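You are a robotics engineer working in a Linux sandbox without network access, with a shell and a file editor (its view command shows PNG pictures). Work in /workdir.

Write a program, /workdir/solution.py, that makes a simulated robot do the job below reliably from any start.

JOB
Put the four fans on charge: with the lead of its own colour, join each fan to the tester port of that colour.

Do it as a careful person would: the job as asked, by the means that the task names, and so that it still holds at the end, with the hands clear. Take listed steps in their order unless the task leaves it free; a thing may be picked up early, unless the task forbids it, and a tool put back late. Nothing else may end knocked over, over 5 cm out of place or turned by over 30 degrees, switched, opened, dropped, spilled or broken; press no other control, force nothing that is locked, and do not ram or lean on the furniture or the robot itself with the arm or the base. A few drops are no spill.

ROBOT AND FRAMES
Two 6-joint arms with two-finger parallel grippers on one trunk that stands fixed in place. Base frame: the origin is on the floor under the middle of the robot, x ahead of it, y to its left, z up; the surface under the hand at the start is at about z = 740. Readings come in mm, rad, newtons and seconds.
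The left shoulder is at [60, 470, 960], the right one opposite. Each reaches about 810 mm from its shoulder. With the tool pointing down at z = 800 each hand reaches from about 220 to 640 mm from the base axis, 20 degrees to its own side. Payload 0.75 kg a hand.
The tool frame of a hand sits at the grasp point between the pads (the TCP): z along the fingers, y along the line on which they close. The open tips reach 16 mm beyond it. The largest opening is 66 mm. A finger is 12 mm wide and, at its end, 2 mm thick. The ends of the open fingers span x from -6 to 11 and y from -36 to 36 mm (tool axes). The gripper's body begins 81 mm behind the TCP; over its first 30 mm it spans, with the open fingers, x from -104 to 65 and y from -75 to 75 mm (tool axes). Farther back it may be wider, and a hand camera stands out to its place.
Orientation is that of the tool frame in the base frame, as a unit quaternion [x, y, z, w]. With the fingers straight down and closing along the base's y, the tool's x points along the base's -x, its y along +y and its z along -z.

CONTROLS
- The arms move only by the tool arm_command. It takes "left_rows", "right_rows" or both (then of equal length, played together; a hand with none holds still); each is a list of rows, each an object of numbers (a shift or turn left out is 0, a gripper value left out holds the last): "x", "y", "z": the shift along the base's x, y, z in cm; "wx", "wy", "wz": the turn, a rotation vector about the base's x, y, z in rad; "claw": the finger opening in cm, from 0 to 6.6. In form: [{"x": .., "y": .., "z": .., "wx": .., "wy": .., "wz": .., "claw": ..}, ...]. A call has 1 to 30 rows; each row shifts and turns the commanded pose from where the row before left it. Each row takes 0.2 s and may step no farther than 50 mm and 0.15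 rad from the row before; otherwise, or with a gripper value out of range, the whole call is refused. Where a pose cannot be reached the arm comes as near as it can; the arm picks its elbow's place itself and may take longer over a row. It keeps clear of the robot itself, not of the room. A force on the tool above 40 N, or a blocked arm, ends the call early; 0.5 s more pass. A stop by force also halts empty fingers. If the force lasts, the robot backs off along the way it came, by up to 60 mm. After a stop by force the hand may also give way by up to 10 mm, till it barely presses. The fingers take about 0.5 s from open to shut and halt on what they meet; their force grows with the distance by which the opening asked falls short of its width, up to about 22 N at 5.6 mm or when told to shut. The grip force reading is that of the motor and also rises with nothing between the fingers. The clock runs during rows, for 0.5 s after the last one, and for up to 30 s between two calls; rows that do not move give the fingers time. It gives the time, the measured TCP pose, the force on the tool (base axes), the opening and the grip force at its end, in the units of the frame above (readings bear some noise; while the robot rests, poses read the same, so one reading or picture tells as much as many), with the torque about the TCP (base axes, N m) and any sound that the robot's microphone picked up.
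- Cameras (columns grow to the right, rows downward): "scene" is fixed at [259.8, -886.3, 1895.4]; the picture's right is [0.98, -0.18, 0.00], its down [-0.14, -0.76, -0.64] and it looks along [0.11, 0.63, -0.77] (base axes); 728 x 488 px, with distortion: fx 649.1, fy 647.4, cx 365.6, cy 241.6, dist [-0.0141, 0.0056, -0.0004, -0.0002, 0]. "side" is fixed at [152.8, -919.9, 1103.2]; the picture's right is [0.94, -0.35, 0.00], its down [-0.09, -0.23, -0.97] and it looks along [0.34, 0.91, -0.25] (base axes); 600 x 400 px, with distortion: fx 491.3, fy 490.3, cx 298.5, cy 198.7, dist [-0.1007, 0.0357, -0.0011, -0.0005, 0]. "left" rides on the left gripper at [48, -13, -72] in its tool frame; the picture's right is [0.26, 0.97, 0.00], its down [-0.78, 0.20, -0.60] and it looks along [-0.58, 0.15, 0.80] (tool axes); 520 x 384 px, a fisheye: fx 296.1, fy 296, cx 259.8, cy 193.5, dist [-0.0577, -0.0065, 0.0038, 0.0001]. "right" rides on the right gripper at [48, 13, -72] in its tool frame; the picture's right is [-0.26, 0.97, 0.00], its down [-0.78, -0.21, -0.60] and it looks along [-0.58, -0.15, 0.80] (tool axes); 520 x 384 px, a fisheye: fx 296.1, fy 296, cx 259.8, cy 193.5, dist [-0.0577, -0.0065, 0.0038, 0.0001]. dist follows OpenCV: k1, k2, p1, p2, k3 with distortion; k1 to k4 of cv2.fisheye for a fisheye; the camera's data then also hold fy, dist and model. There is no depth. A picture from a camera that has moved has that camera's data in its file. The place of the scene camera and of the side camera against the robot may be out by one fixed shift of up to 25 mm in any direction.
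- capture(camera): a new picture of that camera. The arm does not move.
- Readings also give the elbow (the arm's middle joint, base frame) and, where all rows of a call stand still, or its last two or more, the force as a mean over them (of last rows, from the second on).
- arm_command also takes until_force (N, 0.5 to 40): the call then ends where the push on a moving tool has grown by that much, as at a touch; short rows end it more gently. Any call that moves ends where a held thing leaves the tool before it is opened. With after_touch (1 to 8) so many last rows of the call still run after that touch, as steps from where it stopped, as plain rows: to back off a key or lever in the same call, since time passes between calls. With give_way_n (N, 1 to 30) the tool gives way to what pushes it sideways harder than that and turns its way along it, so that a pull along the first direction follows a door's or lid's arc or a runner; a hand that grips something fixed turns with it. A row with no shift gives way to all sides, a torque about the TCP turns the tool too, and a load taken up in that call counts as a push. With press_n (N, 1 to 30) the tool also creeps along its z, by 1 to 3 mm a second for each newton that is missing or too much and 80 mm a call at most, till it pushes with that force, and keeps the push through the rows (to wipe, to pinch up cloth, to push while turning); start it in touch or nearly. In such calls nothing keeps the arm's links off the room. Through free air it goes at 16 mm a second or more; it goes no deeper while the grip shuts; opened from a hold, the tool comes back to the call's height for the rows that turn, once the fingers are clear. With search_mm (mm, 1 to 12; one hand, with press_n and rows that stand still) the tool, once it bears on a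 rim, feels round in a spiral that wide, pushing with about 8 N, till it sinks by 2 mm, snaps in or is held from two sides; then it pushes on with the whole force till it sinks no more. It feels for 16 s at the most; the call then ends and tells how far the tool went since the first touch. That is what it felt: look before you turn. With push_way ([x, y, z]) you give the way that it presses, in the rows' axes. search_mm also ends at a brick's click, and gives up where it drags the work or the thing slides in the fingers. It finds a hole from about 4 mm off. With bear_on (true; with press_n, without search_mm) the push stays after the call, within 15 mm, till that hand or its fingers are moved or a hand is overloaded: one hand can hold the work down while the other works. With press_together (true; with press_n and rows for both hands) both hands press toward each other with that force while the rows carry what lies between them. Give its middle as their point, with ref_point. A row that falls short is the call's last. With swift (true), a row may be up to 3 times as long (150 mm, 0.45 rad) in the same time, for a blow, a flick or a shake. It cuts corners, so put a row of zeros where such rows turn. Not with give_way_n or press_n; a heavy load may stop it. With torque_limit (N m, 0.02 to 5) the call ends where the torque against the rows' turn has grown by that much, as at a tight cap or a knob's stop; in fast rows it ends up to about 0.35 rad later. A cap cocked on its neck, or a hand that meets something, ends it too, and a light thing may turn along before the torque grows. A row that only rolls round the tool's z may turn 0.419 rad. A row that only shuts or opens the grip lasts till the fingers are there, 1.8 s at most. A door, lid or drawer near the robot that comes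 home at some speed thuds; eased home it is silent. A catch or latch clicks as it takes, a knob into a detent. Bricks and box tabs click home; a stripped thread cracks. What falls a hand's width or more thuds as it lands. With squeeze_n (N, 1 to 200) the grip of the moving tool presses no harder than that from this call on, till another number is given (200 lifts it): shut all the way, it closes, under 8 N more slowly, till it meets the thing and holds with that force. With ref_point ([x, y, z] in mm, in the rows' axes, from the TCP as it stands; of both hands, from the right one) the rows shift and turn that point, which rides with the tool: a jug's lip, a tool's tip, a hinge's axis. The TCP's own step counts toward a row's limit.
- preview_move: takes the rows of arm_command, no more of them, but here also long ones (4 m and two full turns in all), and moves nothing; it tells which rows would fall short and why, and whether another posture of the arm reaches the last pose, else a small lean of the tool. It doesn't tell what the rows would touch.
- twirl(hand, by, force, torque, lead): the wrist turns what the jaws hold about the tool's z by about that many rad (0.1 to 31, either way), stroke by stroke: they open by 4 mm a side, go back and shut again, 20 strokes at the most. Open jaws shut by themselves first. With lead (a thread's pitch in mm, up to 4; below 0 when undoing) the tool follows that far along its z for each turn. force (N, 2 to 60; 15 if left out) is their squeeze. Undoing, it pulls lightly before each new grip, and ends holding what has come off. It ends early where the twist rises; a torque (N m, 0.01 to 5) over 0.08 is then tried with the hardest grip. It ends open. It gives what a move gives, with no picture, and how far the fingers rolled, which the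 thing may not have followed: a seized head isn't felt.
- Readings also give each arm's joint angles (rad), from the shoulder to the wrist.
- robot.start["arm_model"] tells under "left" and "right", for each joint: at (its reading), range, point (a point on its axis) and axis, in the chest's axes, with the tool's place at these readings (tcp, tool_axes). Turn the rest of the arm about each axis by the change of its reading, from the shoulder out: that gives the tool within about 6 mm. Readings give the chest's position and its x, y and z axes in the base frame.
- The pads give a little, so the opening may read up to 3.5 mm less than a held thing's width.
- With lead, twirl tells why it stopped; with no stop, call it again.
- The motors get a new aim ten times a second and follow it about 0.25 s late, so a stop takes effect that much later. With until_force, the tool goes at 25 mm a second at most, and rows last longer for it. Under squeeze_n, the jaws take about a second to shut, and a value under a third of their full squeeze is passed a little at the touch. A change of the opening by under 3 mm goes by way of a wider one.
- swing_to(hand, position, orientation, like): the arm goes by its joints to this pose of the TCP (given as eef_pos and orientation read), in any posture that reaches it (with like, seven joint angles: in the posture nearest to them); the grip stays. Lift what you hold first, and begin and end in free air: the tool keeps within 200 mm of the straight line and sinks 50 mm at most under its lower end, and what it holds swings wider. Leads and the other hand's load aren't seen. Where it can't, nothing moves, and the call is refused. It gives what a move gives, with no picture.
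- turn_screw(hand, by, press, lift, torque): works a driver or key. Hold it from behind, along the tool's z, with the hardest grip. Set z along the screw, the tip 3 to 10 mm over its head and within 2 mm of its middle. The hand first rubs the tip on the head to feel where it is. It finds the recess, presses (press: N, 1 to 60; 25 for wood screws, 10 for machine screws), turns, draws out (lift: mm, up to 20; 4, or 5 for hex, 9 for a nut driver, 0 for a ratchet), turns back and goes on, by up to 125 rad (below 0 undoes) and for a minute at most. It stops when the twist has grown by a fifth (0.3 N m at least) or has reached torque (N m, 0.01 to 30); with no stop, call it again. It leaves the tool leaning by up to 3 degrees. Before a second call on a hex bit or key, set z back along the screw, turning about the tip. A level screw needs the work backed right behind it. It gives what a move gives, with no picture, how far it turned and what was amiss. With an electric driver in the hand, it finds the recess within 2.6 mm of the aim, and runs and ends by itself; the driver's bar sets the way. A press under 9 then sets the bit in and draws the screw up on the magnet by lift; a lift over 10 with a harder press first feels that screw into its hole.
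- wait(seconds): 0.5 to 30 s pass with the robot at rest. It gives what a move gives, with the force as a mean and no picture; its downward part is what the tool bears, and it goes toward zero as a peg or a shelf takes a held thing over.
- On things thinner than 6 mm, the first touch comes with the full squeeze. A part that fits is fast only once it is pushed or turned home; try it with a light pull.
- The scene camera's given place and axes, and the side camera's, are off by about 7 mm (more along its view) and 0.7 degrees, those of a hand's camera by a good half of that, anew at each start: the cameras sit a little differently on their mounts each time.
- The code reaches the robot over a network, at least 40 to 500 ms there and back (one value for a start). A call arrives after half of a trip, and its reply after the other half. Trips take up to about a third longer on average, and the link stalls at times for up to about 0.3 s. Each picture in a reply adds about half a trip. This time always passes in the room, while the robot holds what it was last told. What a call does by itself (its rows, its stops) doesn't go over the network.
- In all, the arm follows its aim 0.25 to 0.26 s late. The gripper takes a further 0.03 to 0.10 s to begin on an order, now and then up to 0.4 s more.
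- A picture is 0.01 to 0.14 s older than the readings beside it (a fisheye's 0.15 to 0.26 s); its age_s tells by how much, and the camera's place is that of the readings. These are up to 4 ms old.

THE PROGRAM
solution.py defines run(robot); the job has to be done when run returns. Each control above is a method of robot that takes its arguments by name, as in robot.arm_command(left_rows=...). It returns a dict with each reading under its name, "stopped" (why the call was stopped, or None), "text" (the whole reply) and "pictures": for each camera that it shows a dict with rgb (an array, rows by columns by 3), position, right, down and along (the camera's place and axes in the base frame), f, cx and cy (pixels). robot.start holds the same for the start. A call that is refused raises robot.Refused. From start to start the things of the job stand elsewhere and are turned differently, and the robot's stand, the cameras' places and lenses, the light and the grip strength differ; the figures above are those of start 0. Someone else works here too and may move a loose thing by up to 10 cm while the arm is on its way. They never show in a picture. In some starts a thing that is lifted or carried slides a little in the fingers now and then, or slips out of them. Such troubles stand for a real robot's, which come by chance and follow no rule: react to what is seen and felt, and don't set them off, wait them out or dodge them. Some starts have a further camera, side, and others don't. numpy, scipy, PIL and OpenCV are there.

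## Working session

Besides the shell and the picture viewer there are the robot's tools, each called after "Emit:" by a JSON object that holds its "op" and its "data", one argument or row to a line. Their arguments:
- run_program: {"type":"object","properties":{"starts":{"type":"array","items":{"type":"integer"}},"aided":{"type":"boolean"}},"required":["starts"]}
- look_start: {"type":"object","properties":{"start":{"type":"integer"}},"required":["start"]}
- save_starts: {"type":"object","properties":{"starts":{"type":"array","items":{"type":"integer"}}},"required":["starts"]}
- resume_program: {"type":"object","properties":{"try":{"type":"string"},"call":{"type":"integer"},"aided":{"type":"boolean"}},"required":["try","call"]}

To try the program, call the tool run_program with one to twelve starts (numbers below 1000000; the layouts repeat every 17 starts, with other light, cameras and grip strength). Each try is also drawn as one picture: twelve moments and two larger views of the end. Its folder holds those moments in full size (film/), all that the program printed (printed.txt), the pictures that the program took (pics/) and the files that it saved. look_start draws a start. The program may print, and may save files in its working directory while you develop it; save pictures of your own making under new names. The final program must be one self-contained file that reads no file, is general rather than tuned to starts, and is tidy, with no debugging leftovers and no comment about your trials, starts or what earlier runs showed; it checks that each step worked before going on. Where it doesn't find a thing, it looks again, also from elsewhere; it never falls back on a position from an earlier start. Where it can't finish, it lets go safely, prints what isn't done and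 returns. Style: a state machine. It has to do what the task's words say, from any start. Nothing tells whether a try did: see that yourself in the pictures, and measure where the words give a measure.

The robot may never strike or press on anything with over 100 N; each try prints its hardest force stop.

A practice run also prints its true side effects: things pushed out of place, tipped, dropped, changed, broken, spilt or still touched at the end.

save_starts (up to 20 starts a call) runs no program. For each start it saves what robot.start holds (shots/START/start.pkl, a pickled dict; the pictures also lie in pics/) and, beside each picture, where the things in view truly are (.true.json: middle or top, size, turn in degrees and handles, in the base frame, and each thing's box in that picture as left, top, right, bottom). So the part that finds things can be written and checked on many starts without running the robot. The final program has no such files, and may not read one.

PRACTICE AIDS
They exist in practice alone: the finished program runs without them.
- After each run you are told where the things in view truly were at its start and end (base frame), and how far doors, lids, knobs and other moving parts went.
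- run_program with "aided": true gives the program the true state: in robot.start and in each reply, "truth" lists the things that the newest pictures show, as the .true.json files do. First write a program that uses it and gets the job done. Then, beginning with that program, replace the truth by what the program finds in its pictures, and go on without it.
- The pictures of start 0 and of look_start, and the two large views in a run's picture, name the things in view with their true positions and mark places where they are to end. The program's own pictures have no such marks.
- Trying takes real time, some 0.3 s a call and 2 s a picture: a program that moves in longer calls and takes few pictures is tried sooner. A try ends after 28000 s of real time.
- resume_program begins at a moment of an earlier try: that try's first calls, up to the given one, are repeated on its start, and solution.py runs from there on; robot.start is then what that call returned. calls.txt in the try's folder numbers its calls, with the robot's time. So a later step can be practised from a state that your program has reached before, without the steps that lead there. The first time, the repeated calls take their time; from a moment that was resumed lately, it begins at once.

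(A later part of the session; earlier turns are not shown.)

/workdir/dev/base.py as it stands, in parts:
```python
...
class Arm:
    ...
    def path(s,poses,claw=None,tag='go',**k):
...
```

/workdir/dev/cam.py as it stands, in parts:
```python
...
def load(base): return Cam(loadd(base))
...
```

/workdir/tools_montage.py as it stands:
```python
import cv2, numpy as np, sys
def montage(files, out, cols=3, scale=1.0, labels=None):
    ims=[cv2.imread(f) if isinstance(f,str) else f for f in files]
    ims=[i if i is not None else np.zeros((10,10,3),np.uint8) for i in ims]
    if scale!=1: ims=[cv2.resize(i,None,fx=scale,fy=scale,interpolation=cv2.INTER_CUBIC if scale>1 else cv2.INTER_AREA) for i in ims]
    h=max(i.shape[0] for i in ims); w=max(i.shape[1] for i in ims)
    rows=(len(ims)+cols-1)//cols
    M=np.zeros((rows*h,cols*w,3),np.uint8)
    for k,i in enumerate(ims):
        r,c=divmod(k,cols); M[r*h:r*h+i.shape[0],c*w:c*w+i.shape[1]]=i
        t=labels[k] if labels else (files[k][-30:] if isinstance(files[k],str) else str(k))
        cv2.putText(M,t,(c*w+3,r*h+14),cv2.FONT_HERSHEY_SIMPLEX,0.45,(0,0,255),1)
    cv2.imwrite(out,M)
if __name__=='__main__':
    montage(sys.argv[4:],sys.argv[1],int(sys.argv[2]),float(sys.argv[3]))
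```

```bash
cd /workdir; mkdir -p src; cat > src/a_base.py <<'E'
"""Join each of four fans to the tester port of its colour with the lead of that colour.

All places are in the bench frame: the origin lies on the table under the middle of the tester's
front, x points into the tester, y to the left and z up. Units are mm and rad. Each arm finds this
frame with its own camera and learns from it how far its readings are off.
"""
from collections import namedtuple

import cv2
import numpy as np
from scipy.ndimage import gaussian_filter1d
from scipy.spatial.transform import Rotation

TABLE_Z = 740.0
HUES = {"green": 139, "purple": 260, "blue": 218, "yellow": 47}
CHROMA = {"green": (-0.6, 1.0, -0.4), "purple": (0.1, -1.0, 0.9),
          "blue": (-0.9, -0.1, 1.0), "yellow": (0.65, 0.35, -1.0)}
LIGHT = (1 / 3, 1 / 3, 1 / 3)
DARK = (-1 / 3, -1 / 3, -1 / 3)
X, Y, Z = np.eye(3)

# The tester, its ports, and the fans in their holders.
TESTER_DEPTH, TESTER_HALF, TESTER_TOP = 110.0, 215.0, 55.1
PORT_YS, PORT_Z, PORT_RIM = (125.0, 42.0, -42.0, -125.0), 30.7, (7.31, 3.47)
PLATE_HALF, PLATE_ZS = 19.09, (15.12, 47.18)
LABEL_XS = (12.36, 31.15)
FAN_YS = (159.0, 53.0, -53.0, -159.0)
HOLDER_XS, HOLDER_HALF, HOLDER_TOP = (59.83, 103.44), 27.44, 93.0
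HANDLE_XS, HANDLE_HALF, HANDLE_ROUND = (65.5, 97.4), 21.61, 3.0
SOCKET_Z, SOCKET_HOLE = 130.7, (4.79, 1.72)
LAMP_Y, LAMP_Z, LAMP_RADIUS = 13.66, 126.84, 1.86
HEAD_XS, HEAD_Z, HEAD_RADIUS = (65.3, 115.0), 213.5, 47.84

# A plug's frame sits in the middle of its coloured body, with x toward the metal shell.
PlugShape = namedtuple("PlugShape", "length width height shell")
PLUGS = {"wide": PlugShape(25.0, 16.0, 9.0, 12.0), "narrow": PlugShape(27.0, 13.0, 8.0, 7.0)}
PLUG_ROUND, SLEEVE_LENGTH = 1.2, 10.0

# The corner of the fingertips that lies lowest when the hand leans forward (tool frame).
TIP = np.array([8.45, 0.0, 16.0])


# ---------------------------------------------------------------- geometry

def unit(v):
    v = np.asarray(v, float)
    return v / np.maximum(np.linalg.norm(v, axis=-1, keepdims=True), 1e-12)


def turn(rotvec):
    return cv2.Rodrigues(np.asarray(rotvec, float))[0]


def frame(rotation=np.eye(3), place=(0, 0, 0)):
    pose = np.eye(4)
    pose[:3, :3], pose[:3, 3] = rotation, place
    return pose


def inverse(pose):
    return frame(pose[:3, :3].T, -pose[:3, :3].T @ pose[:3, 3])


def carry(pose, points):
    return np.asarray(points, float) @ pose[:3, :3].T + pose[:3, 3]


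def nudged(pose, step):
    """The pose shifted by step[:3] and turned about its own origin by step[3:], in outer axes."""
    return frame(turn(step[3:]) @ pose[:3, :3], pose[:3, 3] + step[:3])


def shifted(pose, offset):
    return frame(pose[:3, :3], pose[:3, 3] + offset)


def step_to(goal, pose):
    """The step that nudged() needs to take the pose to the goal."""
    rotvec = Rotation.from_matrix(goal[:3, :3] @ pose[:3, :3].T).as_rotvec()
    return np.r_[goal[:3, 3] - pose[:3, 3], rotvec]


def wrap(angle):
    return (angle + np.pi) % (2 * np.pi) - np.pi


def heading(yaw):
    return np.array([np.cos(yaw), np.sin(yaw), 0.0])


def yaw_of(pose):
    return np.arctan2(pose[1, 0], pose[0, 0])


def hand_pose(tip, yaw=0.0, lean=0.0):
    """The tool pose with the fingertips at a place, leaning from the vertical toward a heading."""
    rotation = turn(yaw * Z) @ turn(-lean * Y) @ np.diag([-1.0, 1.0, -1.0])
    return frame(rotation, np.asarray(tip, float) - rotation @ TIP)


def box_corners(xs, ys, zs):
    return np.array([(x, y, z) for x in xs for y in ys for z in zs], float)


E
cat > src/b_view.py <<'E'
# ---------------------------------------------------------------- pictures

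def white_of(rgb):
    """The colour that the grey table and walls have in this picture."""
    pixels = rgb[::4, ::4].reshape(-1, 3).astype(float)
    pixels = pixels[(pixels.mean(1) > np.percentile(pixels.mean(1), 55)) & (pixels.max(1) < 253)]
    white = np.median(pixels, 0)
    grey = pixels[np.ptp(pixels / white, axis=1) < 0.1 * (pixels / white).mean(1)]
    if len(grey) < 50:
        return white
    return np.median(grey / grey.mean(1, keepdims=True), 0) * np.median(grey.mean(1))


class View:
    """A hand camera's picture, scaled so that the table is white, with its fisheye lens."""

    def __init__(self, picture, white):
        self.image = (picture["rgb"] / white).astype(np.float32)
        u, _, v = np.linalg.svd(np.array([picture[k] for k in ("right", "down", "along")]).T)
        self.read_pose = frame(u @ v, picture["position"])
        self.pose = self.read_pose
        self.focal = np.array([picture["f"], picture.get("fy", picture["f"])])
        self.centre = np.array([picture["cx"], picture["cy"]])
        self.dist = np.asarray(picture["dist"], float)
        self.hsv = cv2.cvtColor(cv2.GaussianBlur(self.image, (0, 0), 0.6), cv2.COLOR_RGB2HSV)
        rows, columns = np.indices(self.image.shape[:2])
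        self.usable = (np.hypot(columns - self.centre[0], rows - self.centre[1]) < 280).astype(np.uint8)
        self.usable[:3], self.usable[-3:], self.usable[:, :3], self.usable[:, -3:] = 0, 0, 0, 0

    def _stretch(self, angle):
        k, a = self.dist, angle * angle
        return 1 + a * (k[0] + a * (k[1] + a * (k[2] + a * k[3])))

    def project(self, points, camera=None):
        camera = self.pose if camera is None else camera
        local = (np.asarray(points, float) - camera[:3, 3]) @ camera[:3, :3]
        radius = np.maximum(np.hypot(local[..., 0], local[..., 1]), 1e-9)
        angle = np.minimum(np.arctan2(radius, local[..., 2]), 1.5)
        return local[..., :2] * (angle * self._stretch(angle) / radius)[..., None] * self.focal + self.centre

    def rays(self, pixels):
        flat = (np.asarray(pixels, float) - self.centre) / self.focal
        radius = np.maximum(np.linalg.norm(flat, axis=-1, keepdims=True), 1e-9)
        angle = radius
        for _ in range(10):
            angle = radius / self._stretch(angle)
        return np.concatenate([flat * np.sin(angle) / radius, np.cos(angle)], -1) @ self.pose[:3, :3].T

    def on_plane(self, pixels, axis, level):
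        rays = self.rays(pixels)
        return self.pose[:3, 3] + rays * ((level - self.pose[axis, 3]) / rays[..., axis])[..., None]

    def colour_mask(self, colour, saturation=0.3):
        hue, sat, value = np.moveaxis(self.hsv, -1, 0)
        return ((np.abs(hue - HUES[colour]) < 18) & (sat > saturation) & (sat * value > 0.05)).astype(np.uint8)

    def hull_mask(self, solids, camera=None, margin=0):
        """Where convex solids, each given by points on its outline, lie in the picture."""
        mask = np.zeros(self.image.shape[:2], np.uint8)
        for points in solids:
            hull = cv2.convexHull(np.round(self.project(points, camera) * 16).astype(np.int32))
            cv2.fillConvexPoly(mask, hull, 1, shift=4)
        return grown(mask, margin)


def disc(radius):
    return cv2.getStructuringElement(cv2.MORPH_ELLIPSE, (2 * radius + 1, 2 * radius + 1))


def grown(mask, radius):
    return cv2.dilate(mask, disc(radius)) if radius else mask


def sample(image, pixels, smooth=True):
    pixels = np.asarray(pixels, np.float32)
    grid = pixels if pixels.ndim == 3 else pixels[None]
    values = cv2.remap(image, grid[..., 0], grid[..., 1], cv2.INTER_LINEAR if smooth else cv2.INTER_NEAREST)
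    return values if pixels.ndim == 3 else values[0]


class Edges:
    """Points on a model's edges. Across each, going outward, a weighted sum of colours drops."""

    def __init__(self):
        self.items = []

    def line(self, start, end, outward, colour, count, radius=0.0, group=""):
        start, end = np.asarray(start, float), np.asarray(end, float)
        for share in (np.arange(count) + 0.5) / count:
            self.items.append((start + share * (end - start), unit(end - start), outward, colour, radius, group))

    def rectangle(self, middle, half_width, half_height, colour, counts, corner, sign=1, group=""):
        for side in (1, -1):
            mid, half = middle + side * half_height * Z, (half_width - corner) * Y
            self.line(mid - half, mid + half, sign * side * Z, colour, counts[0], group=group)
            mid, half = middle + side * half_width * Y, (half_height - corner) * Z
            self.line(mid - half, mid + half, sign * side * Y, colour, counts[1], group=group)

    def done(self):
        columns = list(zip(*self.items))
        self.point, self.along, self.outward, self.colour, self.radius = (np.array(c, float) for c in columns[:5])
        self.group = np.array(columns[5])
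        return self

    def outline(self, view, camera):
        """The pixels of the points and the outward normals there."""
        across = unit(np.cross(self.along, self.point - camera[:3, 3]))
        across *= np.sign((across * self.outward).sum(1))[:, None]
        points = self.point + across * self.radius[:, None]
        pixels, ahead, beside = view.project([points, points + 0.1 * self.along, points + 0.1 * across], camera)
        normals = unit(ahead - pixels)[:, ::-1] * (1, -1)
        return pixels, normals * np.sign(((beside - pixels) * normals).sum(1))[:, None]


def find_drops(image, pixels, normals, colours, reach):
    """How far along each normal the sharpest drop lies, and how steep it is."""
    steps = np.arange(-reach - 3, reach + 3.01, 0.5)
    lines = pixels[:, None] + steps[:, None] * normals[:, None]
    sideways = normals[:, None, ::-1] * (1, -1)
    profile = sum(sample(image, lines + k * sideways) for k in (-1, 0, 1)) / 3
    slope = -2 * gaussian_filter1d(np.einsum("nsc,nc->ns", profile, colours), 1.4, axis=1, order=1)
    inner = slope[:, 6:-6]
    peaks = (inner >= slope[:, 5:-7]) & (inner >= slope[:, 7:-5])
    score = np.where(peaks, inner * np.exp(-0.5 * (steps[6:-6] / (1.2 * reach)) ** 2), 0)
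    rows, best = np.arange(len(pixels)), score.argmax(1) + 6
    before, at, after = slope[rows, best - 1], slope[rows, best], slope[rows, best + 1]
    offsets = steps[best] + 0.25 * (before - after) / np.minimum(before - 2 * at + after, -1e-6)
    return offsets, np.where(score.max(1) > 0, at, 0)


Fit = namedtuple("Fit", "step information pull seen matched")


def fit_edges(view, edges, place_camera, covariance, reaches, usable, start=None):
    """Fit the parameters of place_camera, which have this covariance about 0, to the picture's edges."""
    prior = np.linalg.inv(covariance)
    step = np.zeros(len(prior)) if start is None else np.array(start, float)
    probes = np.diag(0.01 / np.sqrt(np.diag(prior)))
    for reach in reaches:
        pixels, normals = edges.outline(view, place_camera(step))
        offsets, steepness = find_drops(view.image, pixels, normals, edges.colour, reach)
        seen = sample(usable, pixels, smooth=False) > 0
        found = seen & (steepness > 0.022)
        jacobian = np.array([((edges.outline(view, place_camera(step + p))[0] - pixels) * normals).sum(1) / p.sum()
                             for p in probes]).T
        change = np.zeros(len(step))
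        for scale in (0.6 * reach, 0.35 * reach, 0.2 * reach, 0.2 * reach):
            errors = offsets - jacobian @ change
            weights = found / (1 + (errors / (2 * scale)) ** 2) ** 2 / 0.45 ** 2
            information = jacobian.T @ (jacobian * weights[:, None])
            pull = jacobian.T @ (weights * (offsets + jacobian @ step))
            change = np.linalg.solve(information + prior, pull) - step
        step = step + change
    return Fit(step, information, pull, seen, found & (np.abs(offsets - jacobian @ change) < 0.8))


E
cat > src/c_models.py <<'E'
# ---------------------------------------------------------------- models of the things

def finger_edges(opening):
    edges = Edges()
    for side in (1, -1):
        front, back, heel, outer, root = np.array([
            (8.45, 0.08, 16.0), (-1.25, -0.12, 15.6), (-11.7, 2.71, -14.0), (8.45, 1.58, 16.0), (14.55, 14.13, -14.0),
        ]) * (1, side, 1) + side * opening / 2 * Y
        edges.line(0.9 * front + 0.1 * back, 0.1 * front + 0.9 * back, Z - side * Y, DARK, 6)
        edges.line(0.9 * back + 0.1 * heel, heel, -X - side * Y, DARK, 12)
        edges.line(0.9 * outer + 0.1 * root, 0.2 * outer + 0.8 * root, X + side * Y + Z, DARK, 12)
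    return edges.done()


def finger_solids(opening):
    tip = [(8.45, 0, 16), (8.45, 1.5, 16), (-1.25, -0.2, 15.6), (-1.25, 1.5, 15.6)]
    middle = [(14.6, 2.7, -14), (14.6, 14.1, -14), (-11.7, 2.6, -14), (-11.7, 14.1, -14)]
    knuckle = [(18, 4.5, -32), (18, 27, -32), (-18, 4.3, -32), (-18, 27, -32)]
    root = [(20, 5, -40), (20, 42, -40), (20, 5, -65), (20, 42, -65), (-28, 6, -60), (-28, 42, -60)]
    return [np.array(part) * (1, side, 1) + side * opening / 2 * Y
            for side in (1, -1) for part in (tip + middle, middle + knuckle, knuckle + root)]


def ring(middle, radius, count=16):
    angles = np.arange(count) * 2 * np.pi / count
    return middle + radius * (np.cos(angles)[:, None] * Y + np.sin(angles)[:, None] * Z)


def bench_solids():
    """The tester, in short pieces since the lens bends long edges, the holders and the fans."""
    cuts = np.linspace(-TESTER_HALF, TESTER_HALF, 13)
    solids = [box_corners((0, TESTER_DEPTH), ys, (0, TESTER_TOP)) for ys in zip(cuts, cuts[1:])]
    for y in FAN_YS:
        solids.append(box_corners(HOLDER_XS, (y - HOLDER_HALF - 2, y + HOLDER_HALF + 2), (TESTER_TOP, HOLDER_TOP)))
        solids.append(box_corners(HANDLE_XS, (y - HANDLE_HALF, y + HANDLE_HALF), (HOLDER_TOP, HEAD_Z)))
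        solids.append(np.vstack([ring(np.array([x, y, HEAD_Z]), HEAD_RADIUS + 1) for x in HEAD_XS]))
    return solids


def bench_edges(eye, port_colours, fan_colours):
    """The edges of the tester and of the fans that show from this place."""
    edges = Edges()
    if eye[0] < -20:
        for y, colour in zip(PORT_YS, port_colours):
            middle = np.array([0, y, np.mean(PLATE_ZS)])
            edges.rectangle(middle, PLATE_HALF, np.ptp(PLATE_ZS) / 2, CHROMA[colour], (8, 6), 4, group="plate")
            if np.linalg.norm(middle - eye) < 190:
                edges.rectangle(np.array([0, y, PORT_Z]), *PORT_RIM, CHROMA[colour], (4, 2), 1.5, -1, "port " + colour)
    if eye[2] > TESTER_TOP + 40:
        for x, outward in zip(LABEL_XS, (-X, X)):
            edges.line((x, -80, TESTER_TOP), (x, 80, TESTER_TOP), outward, LIGHT, 14, group="label")
    for y, colour in zip(FAN_YS, fan_colours):
        wood, paint = CHROMA["yellow"], CHROMA[colour]
        if eye[2] > TESTER_TOP + 15:
            edges.line((HOLDER_XS[0], y - 25, TESTER_TOP), (HOLDER_XS[0], y + 25, TESTER_TOP), -Z, wood, 7, group="holder")
        for side in (1, -1):
            aside = side * (eye[1] - y)
            if abs(aside - HOLDER_HALF) > 3:
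                foot = np.array([HOLDER_XS[int(aside > HOLDER_HALF)], y + side * HOLDER_HALF, TESTER_TOP])
                edges.line(foot + 3 * Z, foot + 33 * Z, side * Y, wood, 5, group="holder")
            half = HANDLE_HALF - HANDLE_ROUND
            x = HANDLE_XS[1] - HANDLE_ROUND if aside > half else HANDLE_XS[0] + HANDLE_ROUND
            edges.line((x, y + side * half, 102), (x, y + side * half, 145), side * Y, paint, 6, HANDLE_ROUND, "handle")
        socket = np.array([HANDLE_XS[0], y, SOCKET_Z])
        if np.linalg.norm(socket - eye) < 190:
            edges.rectangle(socket, *SOCKET_HOLE, LIGHT, (4, 1), 1.0, -1, "socket " + colour)
        middle = np.array([HEAD_XS[0], y, HEAD_Z])
        for point in ring(middle, HEAD_RADIUS, 20):
            outward = unit(point - middle)
            if (point - eye) @ outward > 0:
                along = 0.1 * np.cross(X, outward)
                edges.line(point - along, point + along, outward, paint, 1, group="head")
    return edges.done()


def plug_edges(shape, colour, eye, count=7):
    """The outline of a plug's body from this place in the plug's frame, but for where the sleeve covers it."""
    edges, axes = Edges(), np.eye(3)
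    half = np.array(shape[:3]) / 2 - PLUG_ROUND
    for run in range(3):
        a, b = (run + 1) % 3, (run + 2) % 3
        for sign_a, sign_b in ((1, 1), (1, -1), (-1, 1), (-1, -1)):
            if (sign_a * eye[a] > half[a]) != (sign_b * eye[b] > half[b]):
                outward = sign_a * axes[a] + sign_b * axes[b]
                end = 0.92 * half[run] * axes[run]
                edges.line(half * outward - end, half * outward + end, outward, CHROMA[colour],
                           max(2, round(count * half[run] / 8)), PLUG_ROUND, "xyz"[run])
    return edges.done()


def plug_body(shape):
    half = np.array(shape[:3]) / 2 - 0.3
    return box_corners(*zip(-half, half))


def plug_sleeve(shape, length=SLEEVE_LENGTH):
    back = -shape.length / 2
    return np.vstack([ring(back * X, 3.2, 8), ring((back - length) * X, 2.2, 8)])


def plug_shell(shape):
    front = shape.length / 2
    return box_corners((front, front + shape.shell), (2 - shape.width / 2, shape.width / 2 - 2), (-2, 2))


E
cat > src/d_arm.py <<'E'
# ---------------------------------------------------------------- the arms

class Chain:
    """Forward and inverse kinematics of one arm, in the base frame."""

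    JOINTS = [0, 1, 3, 4, 5, 6]
    MASSES = np.array([0.8, 0.79, 0.32, 0.41, 0.115, 0.85])

    def __init__(self, start, side):
        model = start["arm_model"][side]
        chest = frame(np.array(start["chest axes"]).T, start["chest position"])
        self.rest = np.array(model["at"])[self.JOINTS]
        self.limits = np.array(model["range"])[self.JOINTS]
        self.points = carry(chest, np.array(model["point"])[self.JOINTS])
        self.axes = unit(np.array(model["axis"])[self.JOINTS] @ chest[:3, :3].T)
        u, _, v = np.linalg.svd(np.array(model["tool_axes"]).T)
        self.tool = chest @ frame(u @ v, model["tcp"])

    def forward(self, angles):
        """The tool's pose, and a point on each joint's axis and its direction."""
        pose, points, axes = np.eye(4), [], []
        for point, axis, angle in zip(self.points, self.axes, angles - self.rest):
            points.append(carry(pose, point))
            axes.append(pose[:3, :3] @ axis)
            rotation = turn(axis * angle)
            pose = pose @ frame(rotation, point - rotation @ point)
        return pose @ self.tool, np.array(points), np.array(axes)

    def pose(self, angles):
        return self.forward(angles)[0]

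    def jacobian(self, angles):
        pose, points, axes = self.forward(angles)
        return np.vstack([np.cross(axes, pose[:3, 3] - points).T, axes.T])

    def weight_torques(self, angles):
        pose, points, axes = self.forward(angles)
        middles = np.vstack([0.45 * points[:5] + 0.55 * points[1:], carry(pose, (-20, 0, -90))])
        moments = [(self.MASSES[i:, None] * (middles[i:] - points[i])).sum(0) for i in range(6)]
        return (np.cross(moments, -0.00981 * Z) * axes).sum(1)

    def inverse(self, goal, angles):
        scale = np.array([1, 1, 1, 200, 200, 200])
        for _ in range(30):
            miss = step_to(goal, self.pose(angles)) * scale
            if np.abs(miss).max() < 0.02:
                break
            jacobian = self.jacobian(angles) * scale[:, None]
            change = np.linalg.solve(jacobian.T @ jacobian + 20 * np.eye(6), jacobian.T @ miss)
            angles = angles + change / max(1, np.abs(change).max() / 0.3)
        return angles


class Calibration:
    """A Kalman filter on what lies between an arm's readings and its true pose in the bench frame."""

    SPREAD = np.r_[0.012, 0.015, 0.015, 0.04, 0.04, 0.04,      # joint offsets
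                   0.002, 0.003, 0.015, 0.015,                 # sag of four joints under weight
                   1.5, 1.5, 1.5, 0.004, 0.004, 0.004,         # place of the tool on the wrist
                   25, 25, 3, 0.004, 0.004, 0.03]              # place of the bench
    SLOP = np.diag(np.square([0.4, 0.4, 0.4, 0.0018, 0.0018, 0.0018]))

    def __init__(self, chain):
        self.chain = chain
        self.reset(np.array([0, 0, TABLE_Z]))

    def reset(self, bench_place):
        self.bench = frame(place=-np.asarray(bench_place, float))
        self.state = np.zeros(len(self.SPREAD))
        self.covariance = np.diag(self.SPREAD ** 2)

    def true_pose(self, angles, read_pose, state=None):
        state = self.state if state is None else state
        bent = angles + state[:6] + np.r_[0, state[6:10], 0] * self.chain.weight_torques(angles)
        pose = self.chain.pose(bent) @ inverse(self.chain.pose(angles)) @ read_pose
        return nudged(np.eye(4), state[16:]) @ self.bench @ pose @ nudged(np.eye(4), state[10:16])

    def angles_for(self, goal, angles):
        """The joint readings at which the tool truly has this pose."""
        for _ in range(4):
            read = self.chain.pose(angles)
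            angles = self.chain.inverse(read @ inverse(self.true_pose(angles, read)) @ goal, angles)
        return angles

    def predict(self, angles, read_pose, mount):
        """A camera's true pose and how it depends on the state."""
        pose = self.true_pose(angles, read_pose) @ mount
        columns = [step_to(self.true_pose(angles, read_pose, self.state + probe) @ mount, pose) / probe.sum()
                   for probe in np.diag(0.01 * self.SPREAD)]
        return pose, np.array(columns).T

    def update(self, jacobian, information, pull):
        blur = np.linalg.inv(np.eye(6) + information @ self.SLOP)
        self.covariance = np.linalg.inv(np.linalg.inv(self.covariance) + jacobian.T @ blur @ information @ jacobian)
        self.state = self.state + self.covariance @ jacobian.T @ blur @ pull


class Arm:
    """Moves one arm to true poses in the bench frame, making up for its soft and sticky joints."""

    FRICTION = np.array([0.002, 0.020, 0.006, 0.002, 0.004, 0.005])
    DROOP = np.array([0.0, -0.002, -0.015, 0.01, 0.005, 0.0])

    def __init__(self, robot, side):
        self.robot, self.side = robot, side
        self.sign = 1 if side == "left" else -1
        self.chain = Chain(robot.start, side)
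        self.calibration = Calibration(self.chain)
        self.note(robot.start)
        self.command = self.read_pose
        self.droop = self.DROOP.copy()
        self.slop = np.eye(4)
        picture = robot.start["pictures"].get(side) or robot.capture(camera=side)["pictures"][side]
        self.white = white_of(picture["rgb"])
        self.read_mount = inverse(self.read_pose) @ View(picture, self.white).read_pose
        self.mount = self.read_mount

    def note(self, reply):
        side = self.side
        self.reply = reply
        self.read_pose = frame(Rotation.from_quat(reply[side + "_orientation"]).as_matrix(), reply[side + "_eef_pos"])
        self.angles = np.array(reply[side + "_joint angles"])[Chain.JOINTS]
        self.opening = reply[side + "_width"]
        self.force = np.array(reply[side + "_ft_force"])

    @property
    def pose(self):
        return self.calibration.true_pose(self.angles, self.read_pose) @ self.slop

    @property
    def tip(self):
        return carry(self.pose, TIP)

    def angles_for(self, goal, seed=None):
        return self.calibration.angles_for(goal @ inverse(self.slop), self.angles if seed is None else seed)

    def rows_through(self, commands, stride=40.0, swing=0.13):
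        rows, last = [], self.command
        for command in commands:
            step = step_to(command, last)
            count = int(max(1, np.ceil(np.linalg.norm(step[:3]) / stride), np.ceil(np.linalg.norm(step[3:]) / swing)))
            values = np.r_[step[:3] / 10, step[3:]] / count
            rows += [dict(zip(("x", "y", "z", "wx", "wy", "wz"), map(float, values))) for _ in range(count)]
            last = command
        return rows

    def play(self, commands, opening=None, stride=40.0, rest=0, **options):
        """Run the commanded pose through these poses; tells whether the arm went all the way."""
        rows = self.rows_through(commands, stride) + [{"x": 0.0} for _ in range(rest)]
        if opening is not None:
            rows[0]["claw"] = float(opening) / 10
        self.command = commands[-1] if commands else self.command
        for first in range(0, len(rows), 30):
            self.note(self.robot.arm_command(**{self.side + "_rows": rows[first:first + 30]}, **options))
            if self.reply["stopped"]:
                self.forget_command()
                return False
        return True

    def forget_command(self):
        self.command = self.chain.pose(self.angles + self.droop)

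    def move(self, *goals, opening=None, stride=40.0, rest=0):
        """Go through the goals in straight lines."""
        commands, angles, pose = [], self.angles, self.pose
        for goal in goals:
            step = step_to(goal, pose)
            parts = int(max(1, np.ceil(np.linalg.norm(step[:3]) / 120), np.ceil(np.linalg.norm(step[3:]) / 0.5)))
            for share in np.arange(1, parts + 1) / parts:
                before, angles = angles, self.angles_for(nudged(pose, share * step), angles)
            lag = self.FRICTION * np.clip((angles - before) / 0.004, -1, 1)
            commands.append(self.chain.pose(angles + self.droop + lag))
            pose = goal
        done = self.play(commands, opening, stride, rest)
        if done:
            miss = angles - self.angles
            if abs(angles[4]) > 0.25 and np.abs(miss).max() < 0.05:
                self.droop += 0.6 * miss * (np.abs(lag) >= self.FRICTION)
        return done

    def settle(self, goal, tolerance=1.0, tries=6, point=TIP):
        """Correct the joints until a point of the tool is where the goal puts it."""
        for _ in range(tries):
            if np.linalg.norm(carry(goal, point) - carry(self.pose, point)) < tolerance:
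                return True
            if not self.correct(self.angles_for(goal) - self.exact_angles()):
                return False
        return np.linalg.norm(carry(goal, point) - carry(self.pose, point)) < tolerance

    def exact_angles(self):
        return self.chain.inverse(self.read_pose, self.angles)

    def correct(self, change):
        """Turn the joints by a little: first take up the friction of those that have to reverse."""
        angles = self.exact_angles()
        commanded = self.chain.inverse(self.command, angles)
        strain = commanded - angles - self.droop
        way = np.sign(change) * (np.abs(change) > 0.0007)
        slack = way * np.clip(0.9 * self.FRICTION - way * strain, 0, 2 * self.FRICTION)
        done = self.play([self.chain.pose(commanded + change + slack)])
        moved = self.exact_angles() - angles
        slid = np.abs(moved) > 0.0025
        lag = commanded + change + slack - angles - moved - np.sign(moved) * self.FRICTION
        if done and abs(angles[4]) > 0.25:
            self.droop += 0.4 * slid * (lag - self.droop)
        return done

    def grip(self, opening, rest=2):
        self.play([], opening, rest=rest)

    def look(self):
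        view = View(self.robot.capture(camera=self.side)["pictures"][self.side], self.white)
        view.read_tool = view.read_pose @ inverse(self.read_mount)
        view.pose = self.calibration.true_pose(self.angles, view.read_tool) @ self.slop @ self.mount
        view.usable &= 1 - view.hull_mask(finger_solids(self.opening), self.mount, margin=3)
        return view


E
cat > dev/lib.py <<'E'
import glob,sys
sys.path.insert(0,'/workdir')
for _f in sorted(glob.glob('/workdir/src/*.py')):
    exec(compile(open(_f).read(),_f,'exec'))
np.set_printoptions(precision=2,suppress=True,linewidth=200)
import pickle
from tools_montage import montage
def bgr(view,sc=1): return cv2.resize(np.clip(view.image[...,::-1]*190,0,255).astype(np.uint8),None,fx=sc,fy=sc,interpolation=cv2.INTER_CUBIC)
def dots(im,px,sc,col,r=1):
    for u in px: cv2.circle(im,tuple(np.round((u+.5)*sc-.5).astype(int).tolist()),r,col,-1)
def overlay(view,edges,cam,fit,sc=2,im=None):
    im=bgr(view,sc) if im is None else im;px=edges.outline(view,cam)[0]
    dots(im,px[fit.matched],sc,(0,255,0));dots(im,px[fit.seen&~fit.matched],sc,(0,0,255));return im
class Rec:
    def __init__(s,robot): s.r=robot;s.start=robot.start;s.Refused=robot.Refused;s.log=[('start',{},robot.start)]
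    def __getattr__(s,n):
        def f(**k):
            r=getattr(s.r,n)(**k);s.log.append((n,k,r));return r
        return f
    def dump(s): pickle.dump(s.log,open('log.pkl','wb'))
E
cat > dev/t1.py <<'E'
from lib import *
LG=pickle.load(open('runs/004_start0/log.pkl','rb'))
class Rb:
    start=LG[0]['r']
    def capture(s,camera): return dict(pictures={camera:s.pic})
rb=Rb();PC=['green','purple','blue','yellow'];FC=['purple','green','yellow','blue']
caps,par=pickle.load(open('dev/ba004.pkl','rb'))
ims=[]
for h,d in(('left',[7.18,3.2,-1.48,-1.31,1.21,-1.85]),('right',[4.66,1.9,-5.69,.17,1.34,1.87])):
    A=Arm(rb,h);A.calibration.reset([461.7,0,740]);A.mount=nudged(A.read_mount,np.r_[d[:3],np.array(d[3:])/200])
    print([white_of(e['pic']['rgb']).round() for e in LG if e['kind']=='cap' and e['h']==h][::3])
    first=True
    for e in [c for c in caps if c['h']==h]:
        A.note(e['r']);rb.pic=e['pic'];v=A.look()
        pose,J=A.calibration.predict(A.angles,v.read_tool,A.mount);C=J@A.calibration.covariance@J.T+Calibration.SLOP
        st=step_to(frame(e['true'][1],e['true'][0]-[461.7,0,740]),pose)
        ed=bench_edges(pose[:3,3],PC,FC);f=fit_edges(v,ed,lambda s:nudged(pose,s),C,(6,3,2,2),v.usable,st if first else None);first=False
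        A.calibration.update(J,f.information,f.pull)
        print(h,f.step[:3],np.degrees(f.step[3:]),'vs BA',(f.step-st)[:3],f.matched.sum(),f.seen.sum())
    for e in LG:
        if e.get('tag')=='finger' and e['h']==h and (e['r'][h+'_width']>60 or 10<e['r'][h+'_width']<20):
            A.note(e['r']);rb.pic=e['pic'];v=A.look();im=bgr(v);im[...,2][v.usable==0]+=70;ims.append(im)
print(A.calibration.state)
V=[]
for e in LG:
    if e.get('tag')=='plug':
        A.note(e['r']);rb.pic=e['pic'];V.append(A.look())
from scipy.optimize import least_squares
for kind,c,yaw in(('wide',[629,-392],-28),('narrow',[606,-434],-28)):
    sh=PLUGS[kind];yaw=np.radians(yaw);tr=frame(turn(yaw*Z),np.r_[np.array(c)-[461.7,0],sh.height/2]-heading(yaw)*(sh.shell-10)/2)
    data=[]
    for v in V:
        P=tr
        for it in range(2):
            ed=plug_edges(sh,'blue',carry(inverse(P),v.pose[:3,3]));us=v.usable&(1-v.hull_mask([plug_sleeve(sh)],inverse(P)@v.pose,2))
            f=fit_edges(v,ed,lambda s:inverse(nudged(P,s))@v.pose,np.diag(np.square([5,5,3,.005,.005,.1])),(20,10,5,3) if it==0 else (3,2,2),us);P=nudged(P,f.step)
        print(kind,step_to(P,tr)[:3],np.degrees(step_to(P,tr)[3:]),f.matched.sum(),f.seen.sum())
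        u=v.project(P[:3,3]).astype(int);ims.append(overlay(v,ed,inverse(P)@v.pose,f,4)[max(0,u[1]*4-192):u[1]*4+192,u[0]*4-260:u[0]*4+260])
        px,n=ed.outline(v,inverse(P)@v.pose);o,g=find_drops(v.image,px,n,ed.colour,3);data.append((v,P,px+n*o[:,None],n,f.seen&(g>.03),ed))
    def res(x):
        r=[]
        for i,(v,P,px,n,ok,ed) in enumerate(data):
            e2=Edges();e2.__dict__.update(ed.__dict__);e2.point=ed.point*(np.r_[x[0],sh.width,x[1]]/2-x[2])/(np.array(sh[:3])/2-PLUG_ROUND);e2.radius=ed.radius*0+x[2]
            r+=list((((e2.outline(v,inverse(nudged(P,np.r_[x[3+4*i:6+4*i],0,0,x[6+4*i]]))@v.pose)[0]-px)*n).sum(1))[ok])
        return np.array(r)
    s=least_squares(res,np.r_[sh.length,sh.height,1.2,np.zeros(20)],loss='soft_l1',f_scale=.3);print(kind,s.x[:3],np.median(np.abs(s.fun)),s.x[3:].reshape(-1,4)[:,2])
    v,P=data[-1][:2];g=np.stack(np.meshgrid(np.arange(-30,30,.125),np.arange(-15,15,.125),[{'wide':2.25,'narrow':1.25}[kind]]),-1)[:,:,0]
    im=sample(bgr(v),v.project(carry(P,g)));im[:10,::40]=255;im[-10:,::40]=255;ims.append(im)
montage(ims,'v/m.png',4,1)
E
python3 dev/t1.py
```

```text
[array([206., 199., 187.]), array([170., 164., 154.]), array([170., 164., 154.]), array([172., 166., 156.]), array([157., 152., 143.]), array([177., 171., 161.]), array([182., 176., 166.])]
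left [ 1.82  9.35 -2.19] [ 1.79  1.28 -1.01] vs BA [0.01 0.19 0.01] 242 255
left [1.75 0.05 0.65] [0.24 0.24 0.45] vs BA [0.04 0.1  0.02] 181 185
left [ 0.09 -0.84 -0.14] [-0.05  0.07 -0.09] vs BA [0.27 0.11 0.4 ] 122 135
left [-0.13 -0.18 -0.07] [ 0.03  0.03 -0.  ] vs BA [0.12 0.13 0.19] 101 114
left [ 0.48 -0.04 -0.2 ] [ 0.05 -0.11  0.02] vs BA [0.13 0.09 0.31] 143 145
left [ 0.19 -0.56 -0.29] [-0.02 -0.06 -0.05] vs BA [0.18 0.13 0.3 ] 184 186
left [0.24 0.36 0.46] [ 0.04 -0.07  0.01] vs BA [0.02 0.04 0.08] 143 149
left [ 0.05  0.32 -0.21] [-0.04 -0.02 -0.04] vs BA [ 0.09 -0.13  0.44] 75 76
left [ 0.21 -0.54  0.14] [-0.03 -0.07 -0.01] vs BA [ 0.05  0.11 -0.02] 151 151
left [-0.66 -1.45 -0.02] [-0.15 -0.12  0.39] vs BA [ 0.17  0.42 -0.68] 167 168
left [-0.28  0.09 -0.07] [ 0.02  0.03 -0.  ] vs BA [ 0.07 -0.07  0.1 ] 207 213
left [0.24 0.06 0.14] [-0.   -0.07  0.04] vs BA [-0.   -0.05  0.1 ] 218 227
left [ 0.92 -0.09  0.07] [-0.05 -0.17  0.3 ] vs BA [0.04 0.18 0.08] 162 175
[array([167., 167., 161.]), array([144., 144., 138.]), array([156., 156., 150.]), array([158., 158., 152.]), array([164., 163., 157.]), array([170., 170., 164.]), array([157., 156., 150.]), array([136., 136., 130.])]
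right [-6.52  6.77 -2.02] [ 1.69 -1.4   0.56] vs BA [ 0.05 -0.12  0.11] 272 273
right [ 0.42 -0.48  0.34] [-0.09 -0.11 -0.14] vs BA [ 0.06 -0.03  0.09] 180 185
right [0.13 0.19 0.58] [ 0.04 -0.06  0.05] vs BA [ 0.27 -0.1   0.49] 142 151
right [-0.36 -0.4   0.71] [ 0.04 -0.02  0.04] vs BA [0.15 0.03 0.32] 121 130
right [-0.27 -0.68 -0.59] [-0.13 -0.03  0.1 ] vs BA [0.05 0.   0.23] 148 156
right [0.28 0.67 0.17] [ 0.07 -0.11  0.13] vs BA [ 0.04 -0.02  0.08] 207 216
right [-0.09 -0.07  0.3 ] [ 0.   -0.03 -0.01] vs BA [ 0.07 -0.01  0.12] 159 159
right [0.61 0.5  0.3 ] [ 0.02 -0.07  0.  ] vs BA [ 0.08 -0.09  0.06] 87 89
right [ 0.43  0.39 -0.12] [ 0.03 -0.   -0.03] vs BA [ 0.03 -0.14 -0.11] 179 182
right [-0.35 -0.33  0.15] [-0.13  0.12  0.12] vs BA [-0.03 -0.22 -0.44] 170 172
right [ 0.34 -0.33  0.12] [-0.18 -0.07  0.14] vs BA [0.03 0.21 0.04] 209 215
right [-0.08  0.07 -0.22] [-0.1  -0.14  0.19] vs BA [0.14 0.06 0.3 ] 241 243
right [0.03 0.43 0.05] [ 0.12 -0.1  -0.06] vs BA [ 0.12 -0.2   0.03] 179 187
[ 0.    0.01 -0.   -0.02 -0.04  0.03  0.    0.    0.   -0.   -0.99  0.38 -0.06 -0.   -0.01  0.   -7.76  1.73  0.83 -0.   -0.01  0.  ]
wide [ 5.14 -3.75 -3.49] [ 0.06 -0.07  0.52] 32 34
wide [ 4.64 -3.7  -2.03] [-0.   -0.07  0.75] 32 34
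wide [ 5.44 -3.34 -0.55] [-0.04 -0.24  1.17] 32 34
wide [ 7.96 -1.03 -4.8 ] [0.   0.11 0.7 ] 29 33
wide [ 8.53  4.26 -6.02] [-0.    0.03  8.26] 18 33
wide [25.93  8.65 -1.1 ] 0.06899774510213774 [-2.25 -2.28 -1.97 -9.6  -7.21]
narrow [ 7.12 -8.66 -9.07] [-0.1  -0.05  0.83] 30 32
narrow [ 0.59 -2.16 -0.37] [-0.11 -0.21  0.67] 32 32
narrow [ 2.06 -2.69  0.16] [-0.06 -0.25  0.77] 31 31
narrow [ 17.28  -2.9  -14.83] [0.03 0.05 0.71] 28 32
narrow [ 0.95 -0.04 -1.65] [-0.1  -0.01  0.77] 29 31
narrow [27.95  8.18  1.46] 0.0696487145232016 [ 0.16 -0.23  0.05  0.62  0.66]
```

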